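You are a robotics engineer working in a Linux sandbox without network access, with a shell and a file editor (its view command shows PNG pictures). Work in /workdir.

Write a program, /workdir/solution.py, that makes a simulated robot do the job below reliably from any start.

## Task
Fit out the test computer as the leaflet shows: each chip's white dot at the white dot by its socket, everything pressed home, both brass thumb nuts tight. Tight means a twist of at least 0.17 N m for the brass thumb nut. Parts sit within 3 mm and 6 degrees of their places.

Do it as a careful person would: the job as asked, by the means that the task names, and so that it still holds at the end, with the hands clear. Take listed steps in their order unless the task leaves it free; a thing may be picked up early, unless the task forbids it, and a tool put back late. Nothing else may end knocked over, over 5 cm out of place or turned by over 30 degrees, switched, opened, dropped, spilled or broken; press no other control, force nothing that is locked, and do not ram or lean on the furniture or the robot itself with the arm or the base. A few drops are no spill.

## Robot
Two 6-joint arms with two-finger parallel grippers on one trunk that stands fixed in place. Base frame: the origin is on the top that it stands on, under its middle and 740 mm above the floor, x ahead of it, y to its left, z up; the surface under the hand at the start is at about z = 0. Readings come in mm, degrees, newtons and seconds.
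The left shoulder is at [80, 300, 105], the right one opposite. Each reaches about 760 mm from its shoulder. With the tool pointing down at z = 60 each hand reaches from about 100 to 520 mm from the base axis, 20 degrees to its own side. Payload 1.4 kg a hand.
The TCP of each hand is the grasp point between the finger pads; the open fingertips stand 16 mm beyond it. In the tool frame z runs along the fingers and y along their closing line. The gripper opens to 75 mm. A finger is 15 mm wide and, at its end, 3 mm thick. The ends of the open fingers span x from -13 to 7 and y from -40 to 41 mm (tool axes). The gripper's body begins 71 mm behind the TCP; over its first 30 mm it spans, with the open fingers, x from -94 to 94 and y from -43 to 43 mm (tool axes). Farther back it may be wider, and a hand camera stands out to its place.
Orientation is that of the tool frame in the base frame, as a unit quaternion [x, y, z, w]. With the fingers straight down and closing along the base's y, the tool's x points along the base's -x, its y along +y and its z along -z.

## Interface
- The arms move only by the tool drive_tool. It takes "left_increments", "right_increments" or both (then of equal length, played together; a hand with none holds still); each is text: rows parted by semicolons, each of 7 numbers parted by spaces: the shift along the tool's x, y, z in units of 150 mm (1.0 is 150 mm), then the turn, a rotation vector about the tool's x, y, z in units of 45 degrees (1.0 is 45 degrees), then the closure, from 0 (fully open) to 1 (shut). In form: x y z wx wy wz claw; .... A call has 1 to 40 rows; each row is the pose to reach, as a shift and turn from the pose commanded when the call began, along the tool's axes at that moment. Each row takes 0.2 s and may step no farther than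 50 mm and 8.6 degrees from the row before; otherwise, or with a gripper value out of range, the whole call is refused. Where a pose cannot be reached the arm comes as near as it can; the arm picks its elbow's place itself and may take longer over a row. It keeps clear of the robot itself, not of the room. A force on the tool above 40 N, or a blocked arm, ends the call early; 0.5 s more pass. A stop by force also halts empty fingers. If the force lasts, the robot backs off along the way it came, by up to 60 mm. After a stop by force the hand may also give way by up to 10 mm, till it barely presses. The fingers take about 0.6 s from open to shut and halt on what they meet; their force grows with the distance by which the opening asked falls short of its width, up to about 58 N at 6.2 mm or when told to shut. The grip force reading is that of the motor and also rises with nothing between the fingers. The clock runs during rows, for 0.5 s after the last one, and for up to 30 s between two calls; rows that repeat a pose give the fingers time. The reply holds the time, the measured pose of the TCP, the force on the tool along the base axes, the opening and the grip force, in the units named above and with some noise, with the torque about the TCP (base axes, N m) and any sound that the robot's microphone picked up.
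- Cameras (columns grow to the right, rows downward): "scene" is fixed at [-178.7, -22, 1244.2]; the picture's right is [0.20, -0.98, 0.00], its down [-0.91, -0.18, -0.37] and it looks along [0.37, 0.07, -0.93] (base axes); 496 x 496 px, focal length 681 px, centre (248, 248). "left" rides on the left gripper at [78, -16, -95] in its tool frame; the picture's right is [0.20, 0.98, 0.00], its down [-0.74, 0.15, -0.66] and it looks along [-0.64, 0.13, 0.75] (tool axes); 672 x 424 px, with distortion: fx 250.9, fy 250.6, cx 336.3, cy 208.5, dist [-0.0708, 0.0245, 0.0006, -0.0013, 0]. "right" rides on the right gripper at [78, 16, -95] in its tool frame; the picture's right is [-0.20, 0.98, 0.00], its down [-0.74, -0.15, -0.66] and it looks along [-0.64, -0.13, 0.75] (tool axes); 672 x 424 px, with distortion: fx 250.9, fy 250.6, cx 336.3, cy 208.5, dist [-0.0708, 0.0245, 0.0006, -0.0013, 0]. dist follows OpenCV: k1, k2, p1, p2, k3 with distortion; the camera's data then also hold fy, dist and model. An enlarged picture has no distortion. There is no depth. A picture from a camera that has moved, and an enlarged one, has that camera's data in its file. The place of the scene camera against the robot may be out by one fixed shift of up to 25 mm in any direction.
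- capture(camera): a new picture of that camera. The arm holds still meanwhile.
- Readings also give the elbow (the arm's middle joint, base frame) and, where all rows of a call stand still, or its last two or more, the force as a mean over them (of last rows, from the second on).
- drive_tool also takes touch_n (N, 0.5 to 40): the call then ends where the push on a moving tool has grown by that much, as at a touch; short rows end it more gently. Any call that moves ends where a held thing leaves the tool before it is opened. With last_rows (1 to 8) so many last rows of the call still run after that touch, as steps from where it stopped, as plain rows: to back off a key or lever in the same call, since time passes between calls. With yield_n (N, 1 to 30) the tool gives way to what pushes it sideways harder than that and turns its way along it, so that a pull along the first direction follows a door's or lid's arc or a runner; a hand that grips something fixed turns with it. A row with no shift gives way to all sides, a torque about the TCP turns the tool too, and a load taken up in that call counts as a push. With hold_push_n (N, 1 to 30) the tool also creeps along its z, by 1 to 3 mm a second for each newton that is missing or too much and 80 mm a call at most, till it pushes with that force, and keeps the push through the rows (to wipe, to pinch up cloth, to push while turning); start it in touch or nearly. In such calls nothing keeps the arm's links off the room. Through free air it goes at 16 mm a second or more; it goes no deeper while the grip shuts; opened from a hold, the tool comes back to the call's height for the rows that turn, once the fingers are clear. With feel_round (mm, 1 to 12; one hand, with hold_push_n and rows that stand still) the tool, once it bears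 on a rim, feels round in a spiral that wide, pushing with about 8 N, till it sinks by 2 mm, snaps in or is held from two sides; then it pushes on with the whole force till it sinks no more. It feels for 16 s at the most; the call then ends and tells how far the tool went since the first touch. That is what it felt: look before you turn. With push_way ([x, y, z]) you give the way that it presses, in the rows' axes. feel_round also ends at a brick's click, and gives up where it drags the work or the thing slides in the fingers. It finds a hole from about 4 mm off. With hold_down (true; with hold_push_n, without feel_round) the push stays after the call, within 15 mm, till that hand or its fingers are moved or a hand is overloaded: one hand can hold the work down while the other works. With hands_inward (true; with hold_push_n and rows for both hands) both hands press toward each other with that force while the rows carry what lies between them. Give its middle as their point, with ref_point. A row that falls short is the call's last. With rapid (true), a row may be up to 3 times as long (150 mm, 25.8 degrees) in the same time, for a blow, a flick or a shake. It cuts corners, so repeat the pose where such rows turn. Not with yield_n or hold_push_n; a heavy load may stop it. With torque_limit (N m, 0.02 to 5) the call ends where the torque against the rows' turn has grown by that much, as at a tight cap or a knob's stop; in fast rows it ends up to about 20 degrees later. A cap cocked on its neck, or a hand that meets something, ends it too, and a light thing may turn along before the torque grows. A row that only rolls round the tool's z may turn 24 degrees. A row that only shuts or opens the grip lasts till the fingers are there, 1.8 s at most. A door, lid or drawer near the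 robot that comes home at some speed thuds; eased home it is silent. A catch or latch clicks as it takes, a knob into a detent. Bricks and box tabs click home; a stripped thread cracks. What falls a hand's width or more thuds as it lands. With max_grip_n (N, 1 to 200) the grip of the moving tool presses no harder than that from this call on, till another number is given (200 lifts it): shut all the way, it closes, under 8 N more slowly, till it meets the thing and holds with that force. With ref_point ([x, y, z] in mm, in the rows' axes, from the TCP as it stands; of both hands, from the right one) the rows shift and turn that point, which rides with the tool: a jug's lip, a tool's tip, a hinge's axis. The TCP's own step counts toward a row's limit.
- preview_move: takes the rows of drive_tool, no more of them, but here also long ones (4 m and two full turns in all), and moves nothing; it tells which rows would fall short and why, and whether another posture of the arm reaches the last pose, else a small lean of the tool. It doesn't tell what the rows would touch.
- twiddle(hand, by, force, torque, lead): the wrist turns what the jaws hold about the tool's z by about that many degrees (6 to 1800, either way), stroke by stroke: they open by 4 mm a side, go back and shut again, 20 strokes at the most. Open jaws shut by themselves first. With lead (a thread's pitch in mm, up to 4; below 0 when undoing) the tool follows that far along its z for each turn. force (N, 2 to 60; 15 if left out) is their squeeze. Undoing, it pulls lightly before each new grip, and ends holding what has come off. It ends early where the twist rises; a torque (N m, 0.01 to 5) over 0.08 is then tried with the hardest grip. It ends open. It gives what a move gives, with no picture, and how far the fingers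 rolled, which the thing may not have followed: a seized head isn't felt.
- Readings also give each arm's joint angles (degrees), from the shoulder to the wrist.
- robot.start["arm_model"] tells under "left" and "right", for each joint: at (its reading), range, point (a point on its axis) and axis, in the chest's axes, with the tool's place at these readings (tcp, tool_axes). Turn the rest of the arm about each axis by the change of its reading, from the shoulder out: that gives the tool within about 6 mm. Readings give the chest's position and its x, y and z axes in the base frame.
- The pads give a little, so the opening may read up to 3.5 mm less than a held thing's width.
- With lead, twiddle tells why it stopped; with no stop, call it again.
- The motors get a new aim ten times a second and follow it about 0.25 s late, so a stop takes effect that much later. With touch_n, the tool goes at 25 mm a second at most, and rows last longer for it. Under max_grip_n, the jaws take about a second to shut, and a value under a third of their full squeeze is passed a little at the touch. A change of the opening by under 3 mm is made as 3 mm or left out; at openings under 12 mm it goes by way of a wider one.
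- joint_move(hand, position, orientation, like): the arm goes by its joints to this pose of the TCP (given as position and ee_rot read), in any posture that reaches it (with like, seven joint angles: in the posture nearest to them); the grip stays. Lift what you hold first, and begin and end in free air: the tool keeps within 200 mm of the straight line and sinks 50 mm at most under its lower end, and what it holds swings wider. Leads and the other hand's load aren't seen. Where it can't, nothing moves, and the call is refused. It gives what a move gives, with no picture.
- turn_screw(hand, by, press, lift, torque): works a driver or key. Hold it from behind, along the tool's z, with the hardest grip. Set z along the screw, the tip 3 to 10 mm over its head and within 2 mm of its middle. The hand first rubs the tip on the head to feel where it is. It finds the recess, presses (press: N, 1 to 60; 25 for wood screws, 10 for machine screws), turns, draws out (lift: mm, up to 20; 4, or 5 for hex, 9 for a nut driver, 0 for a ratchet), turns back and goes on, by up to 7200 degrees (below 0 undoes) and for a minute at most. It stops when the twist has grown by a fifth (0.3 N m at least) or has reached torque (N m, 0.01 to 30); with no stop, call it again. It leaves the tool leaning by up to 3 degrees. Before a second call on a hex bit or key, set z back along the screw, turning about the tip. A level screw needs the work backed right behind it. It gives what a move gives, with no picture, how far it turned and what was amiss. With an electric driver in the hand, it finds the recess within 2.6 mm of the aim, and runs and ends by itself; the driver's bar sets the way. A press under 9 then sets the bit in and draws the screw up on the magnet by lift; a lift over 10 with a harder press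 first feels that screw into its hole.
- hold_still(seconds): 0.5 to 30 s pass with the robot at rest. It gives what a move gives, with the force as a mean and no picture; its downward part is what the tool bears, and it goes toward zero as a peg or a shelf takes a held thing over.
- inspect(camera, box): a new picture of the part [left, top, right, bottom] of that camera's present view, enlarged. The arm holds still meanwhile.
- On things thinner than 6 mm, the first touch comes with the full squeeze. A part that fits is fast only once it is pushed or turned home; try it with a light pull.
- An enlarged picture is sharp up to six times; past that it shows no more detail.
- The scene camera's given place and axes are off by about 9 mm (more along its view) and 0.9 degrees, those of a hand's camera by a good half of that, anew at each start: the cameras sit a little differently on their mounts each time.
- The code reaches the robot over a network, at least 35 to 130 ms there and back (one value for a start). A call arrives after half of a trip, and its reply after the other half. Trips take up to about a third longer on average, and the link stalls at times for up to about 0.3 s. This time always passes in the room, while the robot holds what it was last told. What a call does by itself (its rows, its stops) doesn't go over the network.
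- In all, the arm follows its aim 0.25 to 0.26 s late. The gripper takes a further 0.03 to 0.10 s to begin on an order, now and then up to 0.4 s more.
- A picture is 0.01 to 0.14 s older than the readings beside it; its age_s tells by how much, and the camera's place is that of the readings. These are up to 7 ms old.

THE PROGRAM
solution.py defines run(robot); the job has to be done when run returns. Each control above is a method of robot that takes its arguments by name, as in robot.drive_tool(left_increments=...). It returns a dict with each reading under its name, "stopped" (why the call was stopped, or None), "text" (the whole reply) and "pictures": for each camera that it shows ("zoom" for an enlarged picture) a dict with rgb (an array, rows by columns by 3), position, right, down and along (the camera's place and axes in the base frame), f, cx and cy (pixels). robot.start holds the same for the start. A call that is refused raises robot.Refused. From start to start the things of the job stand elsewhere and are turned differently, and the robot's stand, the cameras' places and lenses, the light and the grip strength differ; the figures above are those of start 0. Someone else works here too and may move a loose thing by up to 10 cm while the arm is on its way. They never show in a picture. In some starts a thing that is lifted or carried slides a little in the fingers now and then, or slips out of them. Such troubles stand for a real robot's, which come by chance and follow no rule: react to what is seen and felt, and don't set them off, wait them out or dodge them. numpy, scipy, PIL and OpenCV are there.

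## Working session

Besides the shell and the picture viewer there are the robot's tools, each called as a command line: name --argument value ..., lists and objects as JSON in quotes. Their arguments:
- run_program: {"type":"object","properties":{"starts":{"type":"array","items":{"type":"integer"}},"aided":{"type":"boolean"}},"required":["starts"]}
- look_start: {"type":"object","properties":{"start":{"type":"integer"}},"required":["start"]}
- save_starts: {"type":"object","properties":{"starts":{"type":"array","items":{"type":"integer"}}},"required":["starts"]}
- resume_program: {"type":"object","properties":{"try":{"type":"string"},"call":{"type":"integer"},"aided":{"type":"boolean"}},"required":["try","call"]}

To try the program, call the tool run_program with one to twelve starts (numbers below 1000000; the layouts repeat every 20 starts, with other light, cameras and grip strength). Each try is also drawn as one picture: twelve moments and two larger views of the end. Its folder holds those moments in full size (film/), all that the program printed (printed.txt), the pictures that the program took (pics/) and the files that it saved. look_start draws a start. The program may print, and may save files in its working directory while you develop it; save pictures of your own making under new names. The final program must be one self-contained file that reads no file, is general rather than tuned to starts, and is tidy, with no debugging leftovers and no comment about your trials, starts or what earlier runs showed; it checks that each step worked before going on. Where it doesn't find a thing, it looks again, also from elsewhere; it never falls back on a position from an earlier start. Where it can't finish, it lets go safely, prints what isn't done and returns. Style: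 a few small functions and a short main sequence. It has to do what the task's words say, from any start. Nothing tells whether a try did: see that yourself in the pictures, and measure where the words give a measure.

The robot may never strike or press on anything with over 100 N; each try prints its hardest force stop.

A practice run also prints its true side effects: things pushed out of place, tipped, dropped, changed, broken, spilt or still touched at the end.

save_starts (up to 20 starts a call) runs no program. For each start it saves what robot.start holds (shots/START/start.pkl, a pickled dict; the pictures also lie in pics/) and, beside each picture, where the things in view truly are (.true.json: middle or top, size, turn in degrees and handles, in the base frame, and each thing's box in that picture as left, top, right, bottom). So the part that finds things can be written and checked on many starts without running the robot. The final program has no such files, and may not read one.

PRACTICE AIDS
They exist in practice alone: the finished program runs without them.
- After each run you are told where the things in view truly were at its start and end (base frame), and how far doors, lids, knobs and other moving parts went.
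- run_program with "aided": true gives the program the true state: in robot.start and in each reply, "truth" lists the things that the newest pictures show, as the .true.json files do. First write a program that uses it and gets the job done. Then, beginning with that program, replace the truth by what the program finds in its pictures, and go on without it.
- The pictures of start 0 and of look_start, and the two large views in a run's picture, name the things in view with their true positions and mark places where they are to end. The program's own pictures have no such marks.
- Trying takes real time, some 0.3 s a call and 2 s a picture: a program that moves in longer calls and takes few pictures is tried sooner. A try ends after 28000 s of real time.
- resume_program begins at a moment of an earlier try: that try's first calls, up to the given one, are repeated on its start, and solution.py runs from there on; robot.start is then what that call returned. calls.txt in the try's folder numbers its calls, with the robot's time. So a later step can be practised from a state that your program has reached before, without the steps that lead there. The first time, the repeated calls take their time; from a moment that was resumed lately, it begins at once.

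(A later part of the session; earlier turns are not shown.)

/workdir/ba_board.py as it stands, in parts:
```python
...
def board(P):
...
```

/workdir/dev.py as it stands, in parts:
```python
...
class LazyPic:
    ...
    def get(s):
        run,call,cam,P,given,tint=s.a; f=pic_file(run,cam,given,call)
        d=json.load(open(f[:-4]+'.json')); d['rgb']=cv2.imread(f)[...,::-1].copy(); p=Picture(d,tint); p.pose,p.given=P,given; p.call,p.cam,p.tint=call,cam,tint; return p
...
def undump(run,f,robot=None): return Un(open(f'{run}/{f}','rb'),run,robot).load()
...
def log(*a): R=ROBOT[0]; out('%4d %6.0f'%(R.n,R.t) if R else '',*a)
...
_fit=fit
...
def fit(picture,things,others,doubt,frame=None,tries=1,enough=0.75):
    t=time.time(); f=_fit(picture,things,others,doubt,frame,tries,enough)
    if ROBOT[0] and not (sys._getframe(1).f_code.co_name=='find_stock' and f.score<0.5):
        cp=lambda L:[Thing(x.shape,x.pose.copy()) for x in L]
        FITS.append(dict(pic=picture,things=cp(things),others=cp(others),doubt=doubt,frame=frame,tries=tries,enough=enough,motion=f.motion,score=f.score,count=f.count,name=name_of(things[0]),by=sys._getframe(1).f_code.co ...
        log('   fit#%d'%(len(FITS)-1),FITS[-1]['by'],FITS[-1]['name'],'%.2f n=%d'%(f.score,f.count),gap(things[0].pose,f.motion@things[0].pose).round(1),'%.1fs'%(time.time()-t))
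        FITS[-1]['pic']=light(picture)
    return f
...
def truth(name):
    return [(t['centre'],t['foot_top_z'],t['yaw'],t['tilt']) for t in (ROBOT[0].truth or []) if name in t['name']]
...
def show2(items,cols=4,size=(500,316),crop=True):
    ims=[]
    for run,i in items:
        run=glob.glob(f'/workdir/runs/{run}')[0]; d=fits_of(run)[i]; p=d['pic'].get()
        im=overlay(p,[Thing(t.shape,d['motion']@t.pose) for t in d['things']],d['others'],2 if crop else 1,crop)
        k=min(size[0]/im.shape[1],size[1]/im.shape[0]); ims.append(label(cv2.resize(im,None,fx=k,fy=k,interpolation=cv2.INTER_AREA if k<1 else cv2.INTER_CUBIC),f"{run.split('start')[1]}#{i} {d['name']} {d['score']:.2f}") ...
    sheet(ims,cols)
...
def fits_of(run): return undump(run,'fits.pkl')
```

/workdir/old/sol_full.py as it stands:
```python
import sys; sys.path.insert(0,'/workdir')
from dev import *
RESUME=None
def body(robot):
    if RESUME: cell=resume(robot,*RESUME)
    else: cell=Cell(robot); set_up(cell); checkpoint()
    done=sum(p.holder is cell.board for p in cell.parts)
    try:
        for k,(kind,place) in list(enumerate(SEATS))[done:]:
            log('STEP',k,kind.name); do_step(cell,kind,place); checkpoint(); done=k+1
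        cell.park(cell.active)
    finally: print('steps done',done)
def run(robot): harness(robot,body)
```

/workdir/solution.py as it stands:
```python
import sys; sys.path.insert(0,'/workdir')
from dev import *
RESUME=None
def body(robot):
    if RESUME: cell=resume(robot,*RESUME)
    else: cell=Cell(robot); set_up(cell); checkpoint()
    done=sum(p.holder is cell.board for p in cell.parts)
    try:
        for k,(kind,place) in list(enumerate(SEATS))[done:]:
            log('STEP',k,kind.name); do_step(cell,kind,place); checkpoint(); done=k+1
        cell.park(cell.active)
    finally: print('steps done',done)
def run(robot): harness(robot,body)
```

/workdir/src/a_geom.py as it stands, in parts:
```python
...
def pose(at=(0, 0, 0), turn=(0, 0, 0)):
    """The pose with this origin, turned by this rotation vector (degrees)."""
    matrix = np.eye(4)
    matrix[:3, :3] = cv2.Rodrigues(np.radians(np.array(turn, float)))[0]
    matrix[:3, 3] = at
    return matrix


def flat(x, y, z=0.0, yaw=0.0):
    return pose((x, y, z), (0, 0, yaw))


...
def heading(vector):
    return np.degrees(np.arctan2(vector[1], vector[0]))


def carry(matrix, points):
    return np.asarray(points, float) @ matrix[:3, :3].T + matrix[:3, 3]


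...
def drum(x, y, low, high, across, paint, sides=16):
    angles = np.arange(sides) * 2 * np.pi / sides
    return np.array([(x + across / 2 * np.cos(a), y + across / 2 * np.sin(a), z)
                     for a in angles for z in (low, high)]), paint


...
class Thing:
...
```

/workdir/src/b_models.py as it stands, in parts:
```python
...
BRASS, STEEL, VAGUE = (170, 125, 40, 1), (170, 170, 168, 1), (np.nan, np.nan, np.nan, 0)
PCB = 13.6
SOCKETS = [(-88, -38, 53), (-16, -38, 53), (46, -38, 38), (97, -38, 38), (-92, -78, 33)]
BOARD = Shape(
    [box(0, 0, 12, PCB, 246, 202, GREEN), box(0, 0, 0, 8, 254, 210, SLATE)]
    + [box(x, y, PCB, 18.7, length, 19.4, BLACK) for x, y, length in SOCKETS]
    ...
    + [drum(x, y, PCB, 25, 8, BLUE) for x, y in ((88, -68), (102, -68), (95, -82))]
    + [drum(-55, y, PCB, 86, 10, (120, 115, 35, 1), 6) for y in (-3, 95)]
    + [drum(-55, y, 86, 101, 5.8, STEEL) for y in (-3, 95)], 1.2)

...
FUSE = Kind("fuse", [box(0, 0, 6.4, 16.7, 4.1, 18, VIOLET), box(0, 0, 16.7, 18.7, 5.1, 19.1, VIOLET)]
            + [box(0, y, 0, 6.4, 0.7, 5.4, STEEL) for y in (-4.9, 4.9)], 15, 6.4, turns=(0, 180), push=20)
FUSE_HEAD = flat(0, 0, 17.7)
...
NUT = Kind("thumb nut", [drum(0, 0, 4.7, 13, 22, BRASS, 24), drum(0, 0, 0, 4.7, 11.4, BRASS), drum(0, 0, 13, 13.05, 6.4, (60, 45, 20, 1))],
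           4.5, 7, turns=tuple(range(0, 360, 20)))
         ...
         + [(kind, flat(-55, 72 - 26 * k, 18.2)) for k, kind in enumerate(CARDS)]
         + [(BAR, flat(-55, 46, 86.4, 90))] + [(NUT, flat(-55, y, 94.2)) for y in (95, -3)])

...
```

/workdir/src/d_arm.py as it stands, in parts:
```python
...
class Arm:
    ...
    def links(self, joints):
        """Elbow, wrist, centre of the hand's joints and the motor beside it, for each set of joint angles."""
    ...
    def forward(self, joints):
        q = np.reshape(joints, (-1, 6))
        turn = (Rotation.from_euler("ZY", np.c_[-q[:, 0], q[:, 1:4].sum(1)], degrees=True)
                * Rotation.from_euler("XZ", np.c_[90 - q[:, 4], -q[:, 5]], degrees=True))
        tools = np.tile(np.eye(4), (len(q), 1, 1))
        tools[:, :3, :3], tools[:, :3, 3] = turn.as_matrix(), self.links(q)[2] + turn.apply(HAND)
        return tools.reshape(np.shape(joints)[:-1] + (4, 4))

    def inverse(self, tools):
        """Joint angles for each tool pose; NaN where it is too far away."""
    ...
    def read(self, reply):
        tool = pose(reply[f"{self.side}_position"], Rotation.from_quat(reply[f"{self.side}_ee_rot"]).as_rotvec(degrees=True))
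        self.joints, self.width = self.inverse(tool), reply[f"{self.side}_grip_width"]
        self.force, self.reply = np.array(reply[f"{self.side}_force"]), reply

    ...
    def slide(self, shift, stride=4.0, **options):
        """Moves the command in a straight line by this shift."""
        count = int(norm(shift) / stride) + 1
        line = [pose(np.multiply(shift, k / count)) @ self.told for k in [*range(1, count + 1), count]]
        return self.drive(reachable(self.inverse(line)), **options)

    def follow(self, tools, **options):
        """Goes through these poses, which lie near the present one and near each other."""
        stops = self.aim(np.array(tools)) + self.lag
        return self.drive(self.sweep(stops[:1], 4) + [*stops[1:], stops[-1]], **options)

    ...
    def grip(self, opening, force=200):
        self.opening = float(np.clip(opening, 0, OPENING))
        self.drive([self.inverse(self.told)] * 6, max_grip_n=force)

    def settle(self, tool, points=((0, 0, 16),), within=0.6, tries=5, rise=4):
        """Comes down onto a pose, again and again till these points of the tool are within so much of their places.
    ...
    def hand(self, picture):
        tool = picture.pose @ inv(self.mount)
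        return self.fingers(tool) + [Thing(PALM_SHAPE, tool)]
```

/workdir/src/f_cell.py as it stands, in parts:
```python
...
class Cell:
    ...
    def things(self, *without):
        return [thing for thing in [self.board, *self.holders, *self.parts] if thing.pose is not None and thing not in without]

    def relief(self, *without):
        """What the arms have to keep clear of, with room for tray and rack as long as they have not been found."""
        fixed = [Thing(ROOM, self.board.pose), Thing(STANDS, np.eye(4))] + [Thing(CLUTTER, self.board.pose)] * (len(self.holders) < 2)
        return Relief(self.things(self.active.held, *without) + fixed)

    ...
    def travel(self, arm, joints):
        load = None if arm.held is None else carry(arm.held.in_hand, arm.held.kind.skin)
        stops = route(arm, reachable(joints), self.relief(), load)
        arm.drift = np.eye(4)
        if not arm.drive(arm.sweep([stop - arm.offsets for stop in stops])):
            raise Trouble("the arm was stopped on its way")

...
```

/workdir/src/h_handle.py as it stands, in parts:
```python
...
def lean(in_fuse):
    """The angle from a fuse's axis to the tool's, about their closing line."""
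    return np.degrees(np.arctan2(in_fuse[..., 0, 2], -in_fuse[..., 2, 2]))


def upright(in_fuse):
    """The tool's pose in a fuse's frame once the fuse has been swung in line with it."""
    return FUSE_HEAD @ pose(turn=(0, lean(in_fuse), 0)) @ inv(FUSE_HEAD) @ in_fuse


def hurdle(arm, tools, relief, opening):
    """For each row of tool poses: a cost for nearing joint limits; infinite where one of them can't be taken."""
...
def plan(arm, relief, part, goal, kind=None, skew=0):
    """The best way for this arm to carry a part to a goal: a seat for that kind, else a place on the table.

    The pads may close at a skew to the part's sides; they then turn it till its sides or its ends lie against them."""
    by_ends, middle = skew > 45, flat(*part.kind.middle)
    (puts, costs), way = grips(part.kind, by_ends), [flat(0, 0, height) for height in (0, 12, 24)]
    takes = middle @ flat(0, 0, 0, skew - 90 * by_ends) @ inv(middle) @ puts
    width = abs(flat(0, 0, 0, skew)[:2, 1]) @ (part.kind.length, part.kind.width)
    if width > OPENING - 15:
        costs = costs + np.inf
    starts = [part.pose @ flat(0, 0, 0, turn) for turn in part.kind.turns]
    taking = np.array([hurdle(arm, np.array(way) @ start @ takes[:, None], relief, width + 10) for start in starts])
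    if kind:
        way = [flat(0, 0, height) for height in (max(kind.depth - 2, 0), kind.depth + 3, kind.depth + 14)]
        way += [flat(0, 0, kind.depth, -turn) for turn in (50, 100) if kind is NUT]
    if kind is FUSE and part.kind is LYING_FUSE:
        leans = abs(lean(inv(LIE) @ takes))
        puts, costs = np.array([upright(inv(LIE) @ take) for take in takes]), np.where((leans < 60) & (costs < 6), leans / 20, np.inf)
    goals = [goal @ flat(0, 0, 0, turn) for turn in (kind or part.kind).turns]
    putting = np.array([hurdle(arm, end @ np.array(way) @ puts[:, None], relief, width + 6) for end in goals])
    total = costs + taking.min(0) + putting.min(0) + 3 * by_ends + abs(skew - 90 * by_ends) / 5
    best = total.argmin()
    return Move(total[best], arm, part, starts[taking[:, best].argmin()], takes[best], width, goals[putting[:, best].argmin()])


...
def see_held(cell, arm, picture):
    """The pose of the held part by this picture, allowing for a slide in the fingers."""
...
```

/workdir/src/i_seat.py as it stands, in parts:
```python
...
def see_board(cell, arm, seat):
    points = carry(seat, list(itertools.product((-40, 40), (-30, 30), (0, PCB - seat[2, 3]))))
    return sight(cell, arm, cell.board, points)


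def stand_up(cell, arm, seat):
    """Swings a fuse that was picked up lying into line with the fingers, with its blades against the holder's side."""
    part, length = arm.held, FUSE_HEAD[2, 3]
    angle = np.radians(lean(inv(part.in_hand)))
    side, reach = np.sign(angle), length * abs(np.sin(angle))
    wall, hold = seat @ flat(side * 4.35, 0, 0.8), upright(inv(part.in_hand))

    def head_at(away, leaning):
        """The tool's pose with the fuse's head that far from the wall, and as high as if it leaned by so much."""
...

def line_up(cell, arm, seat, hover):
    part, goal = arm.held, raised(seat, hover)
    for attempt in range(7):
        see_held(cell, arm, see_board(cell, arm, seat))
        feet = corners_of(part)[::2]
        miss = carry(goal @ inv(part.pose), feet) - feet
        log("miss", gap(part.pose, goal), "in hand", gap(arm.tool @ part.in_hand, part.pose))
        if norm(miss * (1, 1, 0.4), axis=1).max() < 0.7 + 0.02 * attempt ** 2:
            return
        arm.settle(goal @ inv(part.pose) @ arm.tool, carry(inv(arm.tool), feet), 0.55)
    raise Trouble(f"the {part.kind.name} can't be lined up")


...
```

View /workdir/v/a.png

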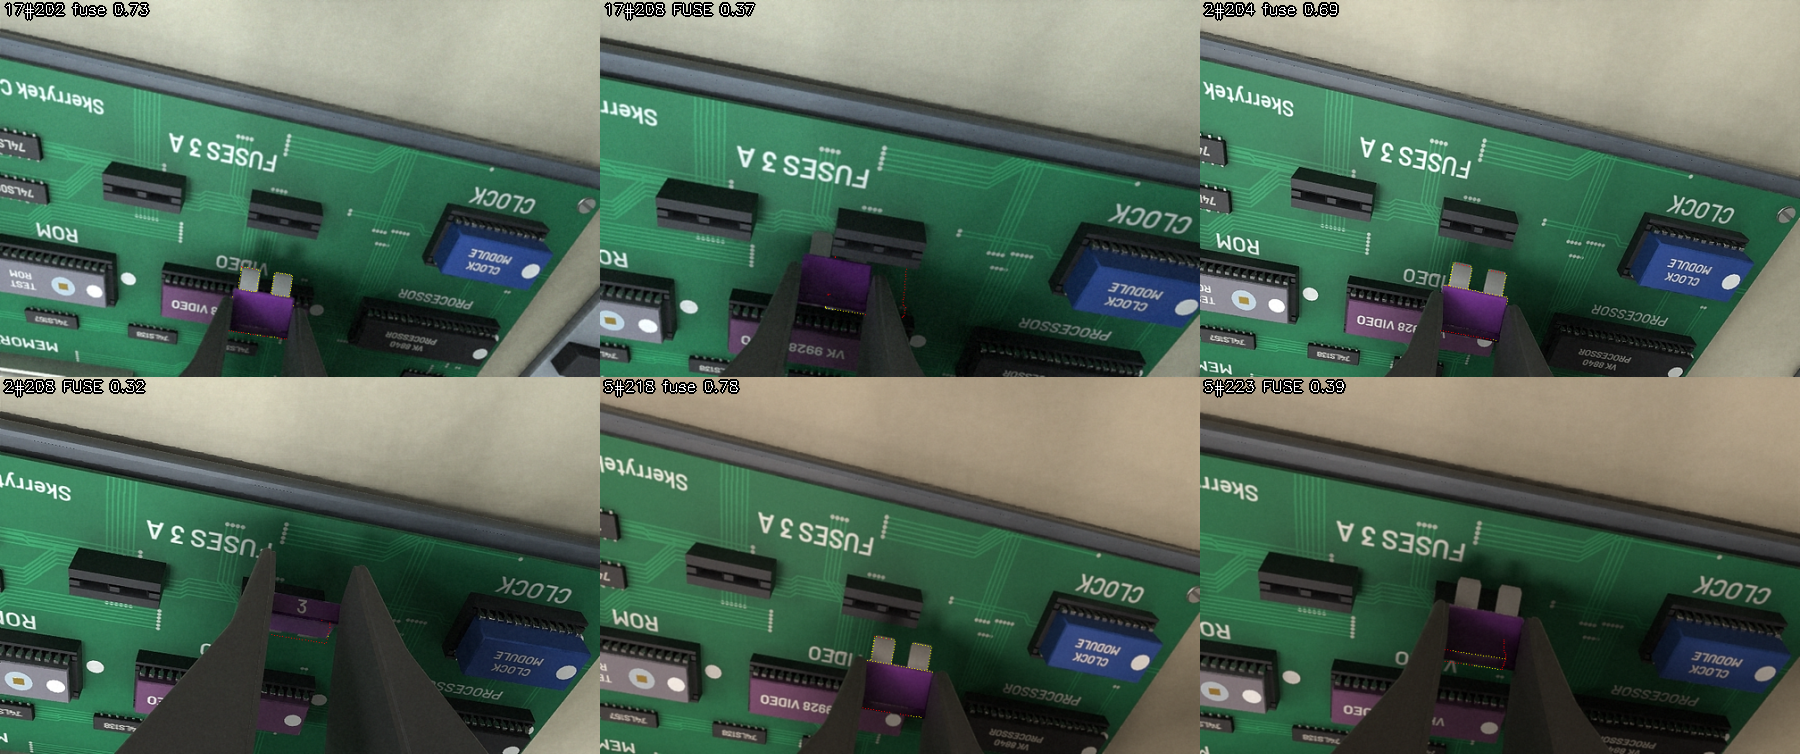

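```bash
cd /workdir && python - <<'E'
s=open('src/i_seat.py').read()
a=s.index("def stand_up("); b=s.index("def line_up(")
s=s[:a]+'''def stand_up(cell, arm):
    """Swings a fuse that was picked up lying into line with the fingers: held lightly, it is wiped up along a post."""
    part, angle = arm.held, lean(inv(arm.held.in_hand))
    side, reach, hold = np.sign(angle), FUSE_HEAD[2, 3] * abs(np.sin(np.radians(angle))), upright(inv(part.in_hand))
    way = np.array([flat(side * away, 0, height) for away, height in ((reach + 8, -14), (reach + 4, -24), (0, 0), (12, 8))])
    walls = np.array([cell.board.pose @ flat(*post, 60, yaw) @ flat(side * 6.9, 0) for post in POSTS for yaw in range(30, 360, 60)])
    wall = walls[hurdle(arm, walls[:, None] @ way @ hold, cell.relief(), arm.width).argmin()]
    cell.travel(arm, arm.inverse(wall @ way[0] @ hold))
    see_held(cell, arm, see_board(cell, arm, wall))
    hold = upright(inv(part.pose) @ arm.tool)
    arm.settle(wall @ way[1] @ hold, within=1)
    arm.grip(0, 3)
    aways = []
    for push in range(9, 45, 3):
        arm.follow([wall @ flat(side * (reach - push), 0, min(push - 30, 2)) @ hold])
        aways.append(side * (inv(wall) @ arm.tool @ inv(hold))[0, 3])
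        log("wipe", push, (inv(wall) @ arm.tool @ inv(hold))[:3, 3], arm.force, arm.reply[arm.side + "_grasp_force"], arm.width, [t for t in truth("fuse") if t[1][0] > 30])
        if sum(away < 2.5 for away in aways) > 2:
            break
    arm.grip(0, 50)
    arm.follow([wall @ flat(side * (aways[-1] - 3), 0, 2) @ hold])
    picture = see_board(cell, arm, wall)
    rest = wall @ flat(0, 0, (inv(wall) @ arm.tool @ inv(hold))[2, 3]) @ FUSE_HEAD @ pose(turn=(0, side * 2.8, 0)) @ inv(FUSE_HEAD)
    found = fit(picture, [Thing(FUSE.shape, rest)], arm.hand(picture) + cell.things(part), (0.15, 1.5, 2, 1, 1.5, 1), rest @ FUSE_HEAD, 8)
    part.in_hand = inv(arm.tool) @ found.motion @ rest
    log("stood", lean(inv(part.in_hand)), gap(inv(hold), part.in_hand), found.score, [t for t in truth("fuse") if t[1][0] > 30])
    arm.slide(wall[:3, :3] @ way[3, :3, 3])


'''+s[b:]
s=s.replace("(-30, 30), (0, PCB - seat[2, 3]))))","(-30, 30), (0, PCB - seat[2, 3]))))")
open('src/i_seat.py','w').write(s)
s=open('src/j_main.py').read()
s=s.replace("stand_up(cell, arm, seat)","stand_up(cell, arm)")
open('src/j_main.py','w').write(s)
s=open('src/b_models.py').read()
s=s.replace("(-92, -78, 33)]\n","(-92, -78, 33)]\nPOSTS = [(-55, 95), (-55, -3)]\n")
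s=s.replace("[drum(-55, y, PCB, 86, 10, (120, 115, 35, 1), 6) for y in (-3, 95)]","[drum(*post, PCB, 86, 10, (120, 115, 35, 1), 6) for post in POSTS]").replace("[drum(-55, y, 86, 101, 5.8, STEEL) for y in (-3, 95)]","[drum(*post, 86, 101, 5.8, STEEL) for post in POSTS]").replace("[(NUT, flat(-55, y, 94.2)) for y in (95, -3)]","[(NUT, flat(*post, 94.2)) for post in POSTS]")
open('src/b_models.py','w').write(s)
s=open('src/h_handle.py').read()
s=s.replace("np.where((leans < 60) & (costs < 6), leans / 20, np.inf)","np.where((leans < 90) & (costs < 6), leans / 20, np.inf)")
open('src/h_handle.py','w').write(s)
E
cat > res.sh <<'E'
#!/bin/bash
# res.sh RUN CALL [LAST_STEP]
sed "s/^RESUME=None/RESUME=('$1',$2)/; s/\[done:\]/[done:${3:-}]/" old/sol_full.py > solution.py
E
chmod +x res.sh; ./res.sh 044_start17 269 7
```

```text
(no output)
```

resume_program --try "runs/044_start17" --call 269 --aided true

```text
start 17: the program ran to its end; ended at 715 s after 130 calls; force stops 0; side effects: none; picture: runs/045_start17/film.png
truly, at the start (base frame, mm): card clamp bar middle [451.0, 208.0, 4.0], turned 5.0 degrees; processor chip middle [197.0, 369.0, 16.0], turned -93.0 degrees; video chip middle [289.0, 404.0, 16.0], turned 87.0 degrees; test rom chip middle [201.0, 442.0, 16.0], turned 87.0 degrees; test rom chip middle [246.0, 433.0, 16.0], turned -93.0 degrees; clock chip middle [242.0, 365.0, 18.0], turned -93.0 degrees; heat sink middle [413.0, 514.0, 6.0], turned 10.0 degrees; blade fuse middle [418.0, 357.0, 3.0], turned -165.0 degrees; blade fuse middle [337.0, 498.0, 3.0], turned -59.0 degrees; memory module middle [165.0, -73.0, 20.0], turned -82.0 degrees; memory module middle [193.0, -69.0, 20.0], turned -82.0 degrees; memory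 module middle [221.0, -65.0, 20.0], turned -82.0 degrees; memory module middle [249.0, -61.0, 20.0], turned -82.0 degrees; blue plug-in card middle [318.0, -52.0, 41.0], turned -82.0 degrees; yellow plug-in card middle [351.0, -47.0, 41.0], turned -82.0 degrees; red plug-in card middle [284.0, -56.0, 41.0], turned -82.0 degrees
truly, at the end (base frame, mm): card clamp bar middle [451.0, 208.0, 4.0], turned 5.0 degrees; processor chip middle [277.0, 268.0, 20.0], turned -90.0 degrees; video chip middle [277.0, 196.0, 20.0], turned -91.0 degrees; test rom chip middle [277.0, 134.0, 20.0], turned -90.0 degrees; test rom chip middle [277.0, 83.0, 20.0], turned -90.0 degrees; heat sink middle [420.0, 449.0, 6.0], turned 13.0 degrees; blade fuse middle [239.0, 206.0, 26.0], turned 90.0 degrees; blade fuse middle [239.0, 164.0, 26.0], turned -90.0 degrees; memory module middle [165.0, -73.0, 20.0], turned -82.0 degrees; memory module middle [193.0, -69.0, 20.0], turned -82.0 degrees; memory module middle [221.0, -65.0, 20.0], turned -82.0 degrees; memory module middle [249.0, -61.0, 20.0], turned -82.0 degrees; blue plug-in card middle [319.0, -51.0, 41.0], turned -82.0 degrees; yellow plug-in card middle [351.0, -47.0, 41.0], turned -82.0 degrees; red plug-in card middle [284.0, -56.0, 41.0], turned -82.0 degrees; brass thumb nut middle [453.0, 81.0, 7.0], turned -1.0 degrees
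steps done 7
calls 399 robot s 715 real 119 (in calls 99) cpu 19
```

```bash
cd /workdir && python summ.py '045_*' | cut -c1-420; grep -h "wipe\|stood\|gripped" runs/045_start17/log.txt | sed 's/  */ /g' | cut -c1-160
```

```text
== 045_start17
269 #5 fuse L t30 stood-2... p20=2.3 p27=2.2 s2.0(0.73) !!@315 Trouble('the fuse is not home') L t-10 SLID.. p20=-1.4 s0.0(0.76)
338 #6 fuse L t-38 !!@346 Lost('the fuse is not where it was') look look L t-38 SLID stood-4... p20=-0.4 s-0.5(0.90)
 278 516 gripped [-0.32 0. 0.37 0. 0.42 -0. ] 17.6
 284 527 wipe 9 [-11.05 2.14 -21.82] [ 2.1 0.4 -0.5] 7.5 18.4 [([320.0, 245.0, 49.0], [42.0, 57.0], 151.0, 58)]
 285 528 wipe 12 [-10.52 1.9 -20.71] [ 1.8 2.2 -0.6] 8.5 18.4 [([320.0, 245.0, 50.0], [43.0, 58.0], 151.0, 57)]
 286 529 wipe 15 [-10.12 2.41 -17.65] [ 0.6 2. -0.8] 7.1 18.4 [([320.0, 244.0, 53.0], [45.0, 61.0], 151.0, 54)]
 287 531 wipe 18 [ -7.87 2.46 -15.18] [ 1. 2.4 -0.1] 7.4 18.5 [([320.0, 243.0, 55.0], [46.0, 63.0], 150.0, 46)]
 288 532 wipe 21 [ -3.89 2.56 -11.84] [0.4 1.1 0. ] 4.8 18.5 [([319.0, 242.0, 57.0], [47.0, 66.0], 150.0, 30)]
 289 534 wipe 24 [ 0.27 2.45 -9.36] [ 0.4 2.2 -1.7] 5.1 18.5 [([318.0, 240.0, 59.0], [49.0, 69.0], 149.0, 13)]
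 290 535 wipe 27 [ 2.97 2.21 -6.56] [ 0.8 1.9 -1.1] 4.8 18.5 [([318.0, 240.0, 61.0], [51.0, 71.0], 149.0, 1)]
 291 536 wipe 30 [ 2.93 2.19 -3.64] [ 1.1 2.8 -1.6] 5.4 18.5 [([318.0, 240.0, 64.0], [54.0, 74.0], 149.0, 1)]
 294 540 stood -1.9129184923461935 [-1.2 0.24 2.03 -0.99 1.91 -0.49] 0.7570812951867445 [([317.0, 240.0, 69.0], [59.0, 78.0], 149.0, 1)]
 326 591 gripped [ 0.2 -0. -0.25 0. 0.3 0. ] 17.8
 365 655 gripped [-1.68 0. 0.69 0. -0.4 0. ] 17.8
 371 671 wipe 9 [ -9.11 0.31 -22.28] [-1.4 -2.1 -1.1] 6.7 18.5 [([306.0, 225.0, 52.0], [44.0, 60.0], -30.0, 50)]
 372 672 wipe 12 [ -8.7 0.29 -19.36] [-1.4 -2.2 -1.8] 6.7 18.5 [([307.0, 225.0, 55.0], [46.0, 63.0], -30.0, 48)]
 373 674 wipe 15 [ -7.46 0.3 -16.19] [-2.4 -1.8 -0.9] 6.9 18.5 [([307.0, 226.0, 57.0], [48.0, 66.0], -30.0, 43)]
 374 675 wipe 18 [ -5.19 0.46 -13.36] [-1.8 -1.7 -1.2] 7.4 18.5 [([307.0, 227.0, 60.0], [50.0, 69.0], -30.0, 34)]
 375 676 wipe 21 [-1.79 0.51 -9.71] [-2.1 -2. -1.6] 5.3 18.5 [([308.0, 228.0, 62.0], [53.0, 72.0], -30.0, 21)]
 376 678 wipe 24 [ 0.78 1.28 -6.47] [-1.6 -1.6 -1.4] 5.1 18.5 [([308.0, 229.0, 66.0], [56.0, 75.0], -30.0, 7)]
 377 679 wipe 27 [ 1.94 2.28 -3.83] [-1.8 -2.8 -1. ] 5.2 18.5 [([307.0, 230.0, 68.0], [59.0, 78.0], -30.0, 1)]
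 380 682 stood -3.7558187229593423 [-0.09 -0.1 -1.75 -0.4 -3.76 -0.19] 0.7846831026841661 [([307.0, 230.0, 71.0], [62.0, 81.0], -30.0, 1)]
```

```bash
cd /workdir && awk '$1>=296 && $1<=350' runs/045_start17/log.txt | grep -v "candidate\|find_\|fit_holder\|search" | sed 's/  */ /g' | cut -c1-150 | grep -v "see_held" | head -48
```

```text
 297 546 fit#8 sight BOARD 0.77 n=639 [-0.2 0.2 -1. -0.1 0.4 -0.2] 0.2s
 297 546 miss [ -0.65 1.45 -11.18 0.95 0.56 0.02] in hand [ 0.21 -1.19 0.11 -1.01 -0.03 -0.65]
 302 554 fit#11 sight BOARD 0.77 n=632 [ 0.6 1.2 0.2 -0.1 0.1 0.2] 0.2s
 302 554 miss [ 0.17 1.2 -0.31 -0.42 0.25 -0.04] in hand [ 0.53 -1.26 0.25 -0.53 -0.06 -0.33]
 305 559 fit#14 sight BOARD 0.78 n=608 [-0.2 0.1 -0.2 0. -0. -0. ] 0.2s
 305 559 miss [-0.22 0.33 -0.07 -0.28 -0.06 0.05] in hand [ 0.26 -1.24 0.06 -0.3 -0.02 -0.23]
 309 565 fit#17 sight BOARD 0.75 n=604 [ 0.1 -0.2 -0.4 -0.1 0.1 -0.1] 0.2s
 309 565 pushed 20 2.31651797810587 [ 0.18 0.06 2.28 -0.16 -0.9 0.09] [-2.3 -1. 3. ]
 312 570 fit#20 sight BOARD 0.75 n=597 [ 0.2 -0. -0.1 0.1 0. 0.1] 0.2s
 312 570 pushed 27 2.2282433381626428 [ 0.15 0.06 2.2 -0.22 -0.93 0.08] [-4.7 -1.3 3.5]
 315 574 fit#23 sight BOARD 0.75 n=517 [-0.6 0. 0.5 -0.2 0.1 -0.2] 0.1s
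 315 574 fit#24 see_seated fuse 0.73 n=122 [ 0.3 0.1 2. -0.7 -1.5 0. ] 0.2s
 315 574 seen at seat 0.7280766333181955 2.0277525008917676 [ 0.34 0.07 1.98 -0.71 -1.46 0.04]
 315 574 TROUBLE Trouble('the fuse is not home')
 317 579 MOVE fuse left True 1.4955160273344128 [235.46 207.77 18.28 -0.72 -1.46 0.55] tilt -10.000000000000002 [ 0.57 0. 31.97]
 320 583 fit#25 sight fuse 0.74 n=119 [ 0.8 0.7 0.2 -0.3 0.1 -0.1] 0.0s
 322 585 fit#26 sight fuse 0.66 n=92 [ 0.9 0.6 -0.5 -0.2 -0.3 0. ] 0.0s
 325 588 fit#27 sight fuse 0.73 n=123 [-0.1 -0.2 -0.1 -0. -0.1 0. ] 0.0s
 326 591 gripped [ 0.2 -0. -0.25 0. 0.3 0. ] 17.8
 329 594 fit#28 sight BOARD 0.77 n=673 [ 0.5 0.4 -0.4 -0.1 0.4 -0.1] 0.2s
 329 594 SLID 0.4682811233712622 0.6073584604094764
 329 594 miss [ 1.51 -0.4 -8.75 0.17 -3.68 -0.14] in hand [-0. -0. 0. 0. -0. -0.]
 331 597 fit#31 sight BOARD 0.75 n=660 [ 0.3 1.2 0.1 -0.1 0.1 0.2] 0.2s
 331 597 miss [ 0.07 0.5 0.73 0.09 -0.2 -0.09] in hand [-0.01 0.33 -0.04 0.07 0.01 0.26]
 335 604 fit#34 sight BOARD 0.74 n=622 [-0.1 -0.3 -0.1 0. -0. -0. ] 0.2s
 335 604 pushed 20 -1.4184374354876057 [ 1.38 -0.08 -1.43 -0.12 -0.29 0.1 ] [-1. 0. 1.7]
 338 609 fit#37 sight BOARD 0.75 n=580 [ 0.2 0. 0.1 -0. 0.1 -0. ] 0.2s
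 338 609 fit#38 see_seated fuse 0.76 n=102 [ 0. -0.2 0. 0.4 -0.7 -0.1] 0.1s
 338 609 seen at seat 0.758953125712337 0.02773628725479777 [ 0.03 -0.22 0. 0.43 -0.71 -0.12]
 338 609 CHECKPOINT
 338 609 STEP 6 fuse
 338 609 MOVE fuse left True 2.994372845523957 [324.19 497.72 -0.17 -0.01 -0.18 31.44] tilt -38.00000000000002 [-4.33 0. 17.22]
 341 616 fit#39 sight fuse 0.54 n=155 [1.9 5.6 1.6 0.7 0.1 0.8] 0.3s
 343 619 fit#40 sight fuse 0.68 n=120 [-0.1 0. 0.5 0.1 0.3 -1. ] 0.0s
 346 622 fit#41 sight fuse 0.45 n=113 [-0.7 -0.3 0.1 0.1 0.2 -0. ] 0.3s
 346 622 TROUBLE Lost('the fuse is not where it was')
 349 632 LOOKOUT left [ 0 0 90 83 110 -100]
```

```bash
cd /workdir && awk '$1>=531 && $1<=535 || $1>=360 && $1<=365' runs/044_start13/log.txt | sed 's/  */ /g' | cut -c1-150 | head -20; grep "FOUND heat" runs/044_start13/log.txt | cut -c1-100; grep -B1 "TROUBLE" runs/044_start5/log.txt | cut -c1-130
```

```text
 363 710 fit#247 sight heat sink 0.61 n=486 [-0.1 0.1 -2.5 -0.3 0.1 -0.1] 0.2s
 364 712 gripped [ 1.32 0. -10.17 -0. 0.44 -0. ] 0.0
 364 712 TROUBLE Lost('the heat sink is not where it was')
 531 1034 fit#350 sight BOARD 0.80 n=514 [-0.3 -0.2 0.5 0. -0.3 0. ] 0.2s
 531 1034 fit#351 see_seated memory module 0.73 n=157 [ 0. 0.5 -0.7 -0.2 -0.7 0.2] 0.2s
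 531 1034 seen at seat 0.727609035105971 -0.5812749298922876 [ 0.03 0.5 -0.74 -0.22 -0.73 0.18]
 531 1034 CHECKPOINT
 531 1034 STEP 12 red card
 531 1034 MOVE red card right True 3.4124574516083124 [ 270.96 -191.44 7.49 0.67 -0.66 -86.79] tilt -20.000000000000018 [ 0.02 -0. 67.43]
 534 1040 fit#352 sight RACK 0.88 n=243 [ 1.7 -1. -1.9 -0.2 0. -0.5] 0.1s
 534 1040 fit#353 see_part red card 0.09 n=106 [-0. -0. -0. 0. -0.3 -0. ] 0.2s
 534 1040 TROUBLE Lost('the red card is not where it was')
  85    180 FOUND heat sink loose [476.82 239.67  -0.17   0.47  -0.56 -95.89]
 370    724 FOUND heat sink loose [480.58 238.52  -0.04  -0.03  -0.08 -95.72]
 355    686 seen at seat 0.19650934145394375 6.2193095355974135 [ 0.13  0.07  6.2   0.16  0.4  -0.02]
 355    686 TROUBLE Lost('the fuse is not where it was')
--
 379    738    fit#257 sight fuse 0.38 n=175 [-0.1  0.6 -0.3  0.   0.  -0. ] 0.3s
 379    738 TROUBLE Lost('the fuse is not where it was')
--
 410    790   REPLY drive_tool {} | stopped in row 8 (left hand): the force on the tool passed its limit at 40 N (the readings are
 410    790 TROUBLE Trouble('the arm was stopped on its way')
--
 438    841 gripped [ 7.83 -0.   -6.25 -0.    1.45 -0.  ] 0.0
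 438    841 TROUBLE Lost('the fuse is not where it was')
```

```bash
cd /workdir && awk '$1>=351 && $1<=364' runs/044_start13/log.txt | sed 's/  */ /g' | cut -c1-150 | grep fit;  awk '$1>=425 && $1<=438' runs/044_start5/log.txt | sed 's/  */ /g' | cut -c1-150 | grep "sight\|MOVE"; python -c "
from dev import *
show2([('044_start13',353),('044_start13',245),('044_start13',247),('045_start17',39),('045_start17',41),('044_start5',257)],cols=3,size=(600,380),crop=False)"
```

```text
 351 688 fit#243 sight BOARD 0.78 n=334 [-0.4 0.1 -0. -0.2 0.3 -0.2] 0.1s
 351 688 fit#244 see_seated fuse 0.91 n=77 [ 0.1 -0.2 -0.3 -0.6 -0.5 0. ] 0.0s
 354 695 fit#245 sight heat sink 0.76 n=325 [-1.3 5. -0. 0. 0.3 -0. ] 0.1s
 356 698 fit#246 sight heat sink 0.71 n=433 [-0.4 0.2 -0.8 0.3 0.4 0.1] 0.1s
 363 710 fit#247 sight heat sink 0.61 n=486 [-0.1 0.1 -2.5 -0.3 0.1 -0.1] 0.2s
 425 820 MOVE fuse left True 6.98117257022574 [ 225.59 5.53 13.38 0.64 -1.59 -178.26] tilt 29.999999999999996 [-3.67 0. 16.66]
 428 825 fit#291 sight fuse 0.68 n=85 [-3. 2.1 -1.4 0. -0.2 0.1] 0.0s
 430 827 fit#292 sight fuse 0.72 n=127 [-0.2 -0.8 1.8 -0. 0.2 0.1] 0.0s
 437 838 fit#293 sight fuse 0.71 n=127 [-0.6 -1.4 -1.1 -0. 0.1 -0.1] 0.0s
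```

View /workdir/v/a.png

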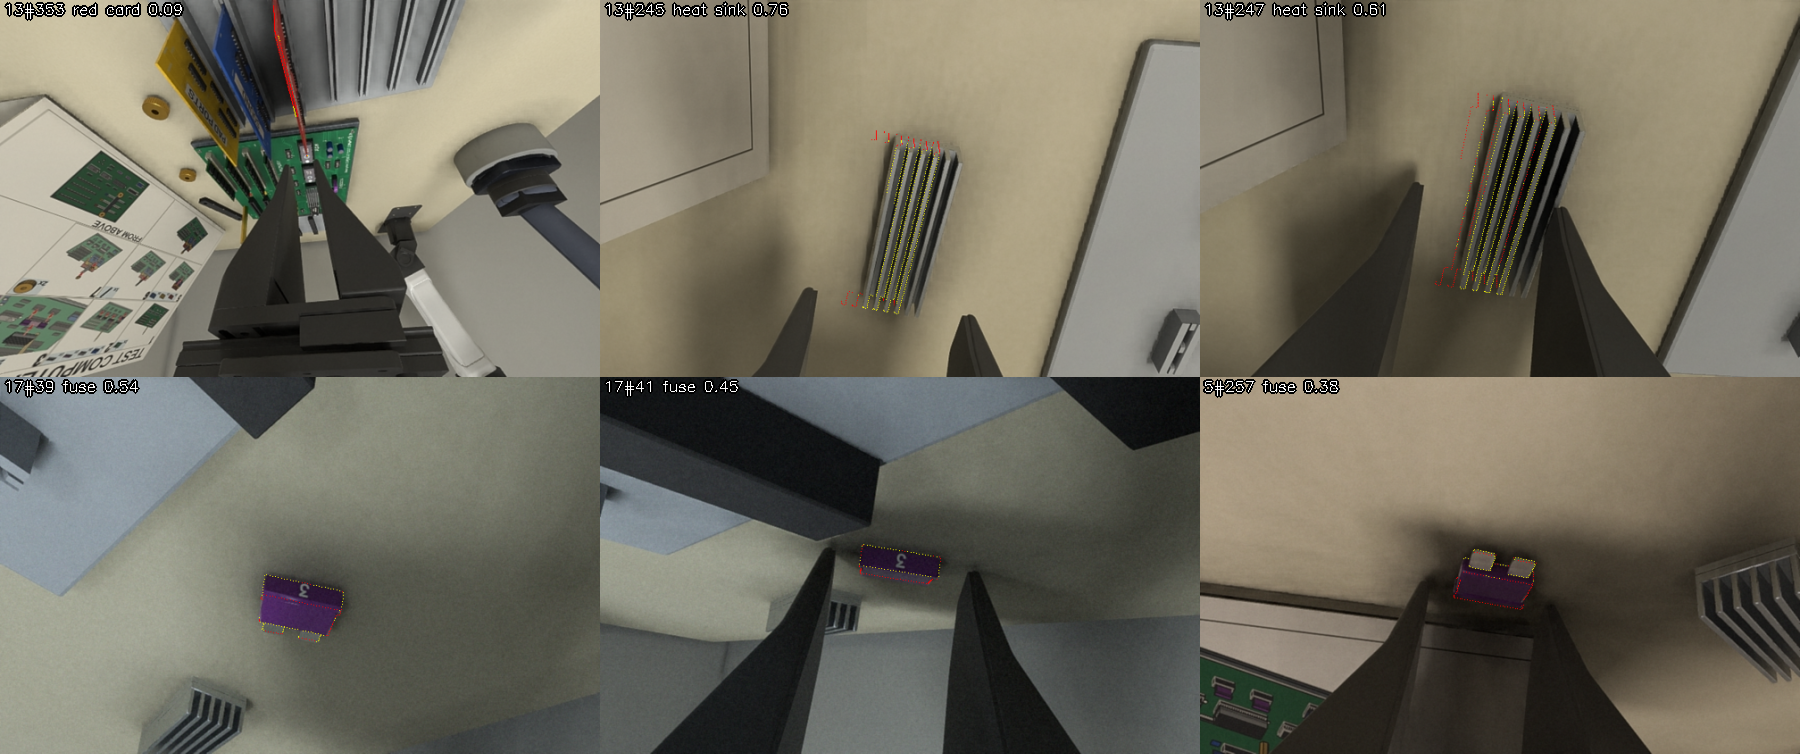

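```bash
cd /workdir && python - <<'E'
from dev import *
import dev
for s,n in ((1,270),(5,410)):
    run=f'runs/044_start{s}'; D=undump(run,'drives.pkl'); c=undump(run,'cell.pkl'); print('==',s,c.board.pose[:3,3],heading(c.board.pose[:,0]))
    for d in D:
        a=c.arms[d['side']=='right']
        if n-3<d['n']<=n: q=d['joints']+d['offsets']; print(d['n'],q,a.forward(q)[:3,3],d['force'],carry(inv(c.board.pose),a.links(q)).round(0).tolist(), carry(inv(c.board.pose),a.forward(q)[:3,3]))
d=fits_of('/workdir/runs/044_start13')[245]; p=d['pic'].get()
for dy in range(-8,9,2):
    r=dev._fit(p,[Thing(t.shape,t.pose@flat(0,dy)) for t in d['things']],d['others'],(1,1,2,.6,.6,3),None,1); print(dy,round(r.score,2),(r.motion@d['things'][0].pose@flat(0,dy))[:3,3])
E
grep "MOVE" runs/044_start1/log.txt | tail -1 | cut -c1-150; python - <<'E'
import cv2,glob
a=[cv2.imread(sorted(glob.glob(f'/workdir/runs/044_start{s}/film/*'))[k]) for s,k in ((1,-1),(1,-2))]; print([x.shape for x in a], sorted(glob.glob('/workdir/runs/044_start1/film/*'))[-3:])
E
```

```text
== 1 [306.72 334.78   0.  ] -89.20396124765557
268 [-23.56  14.04 114.77  39.42 124.1   66.13] [350.35 491.82  21.39] [ 1.7 -1.   2.3] [[-1.0, -170.0, 361.0], [-90.0, 41.0, 254.0], [-95.0, 55.0, 182.0], [-112.0, 96.0, 191.0]] [-156.42   45.81   21.39]
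269 [-23.5   12.94 112.25  44.35 124.05  66.08] [346.98 489.82  36.55] [ 0.3 -0.2 -0.7] [[1.0, -174.0, 362.0], [-90.0, 42.0, 270.0], [-95.0, 55.0, 197.0], [-112.0, 96.0, 205.0]] [-154.46   42.41   36.55]
270 [-77.8   19.56 100.04  50.73  89.09 -15.86] [124.72 643.69  40.85] [-0.9 -2.1 -2.4] [[-74.0, -223.0, 354.0], [-311.0, -168.0, 285.0], [-323.0, -165.0, 212.0], [-366.0, -155.0, 219.0]] [-311.41 -177.69   40.85]
== 5 [323.5   21.44   0.  ] -92.04707215639198
408 [ 50.08  20.04 103.    58.19  89.19  27.08] [238.05  52.31  30.74] [ 1.3 -0.6  3.9] [[-187.0, -199.0, 353.0], [-10.0, -40.0, 270.0], [-11.0, -41.0, 196.0], [22.0, -11.0, 195.0]] [-27.79 -86.5   30.74]
409 [ 50.16  20.71 101.66  60.07  89.27  27.14] [237.09  53.1   33.43] [ -1.1   1.8 -10.1] [[-185.0, -198.0, 352.0], [-7.0, -38.0, 271.0], [-9.0, -40.0, 197.0], [24.0, -10.0, 196.0]] [-28.55 -87.49  33.43]
410 [ 58.41  18.97 102.14  60.84  96.7   61.37] [209.98  19.82  36.74] [ 1.9 -1.8  0.7] [[-181.0, -215.0, 355.0], [20.0, -81.0, 279.0], [18.0, -83.0, 205.0], [55.0, -58.0, 204.0]] [   5.68 -113.4    36.74]
-8 0.41 [487.26 237.92   4.73]
-6 0.43 [486.68 236.36  -0.08]
-4 0.58 [483.17 236.76   0.19]
-2 0.59 [483.14 236.94  -0.15]
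0 0.64 [480.26 239.08   3.9 ]
2 0.68 [478.55 236.68   0.17]
4 0.67 [476.13 237.39   0.13]
6 0.64 [475.08 237.15   0.57]
8 0.65 [472.57 237.37  -0.1 ]
 259    486 MOVE fuse left False 8.882132236614211 [ 356.34  493.93    3.37   -5.76   40.24 -172.38] tilt -10.000000000000002 [ 8.29 -0.57 17.27]
[(400, 640, 3), (400, 640, 3)] ['/workdir/runs/044_start1/film/09_356s.png', '/workdir/runs/044_start1/film/10_422s.png', '/workdir/runs/044_start1/film/11_506s.png']
```

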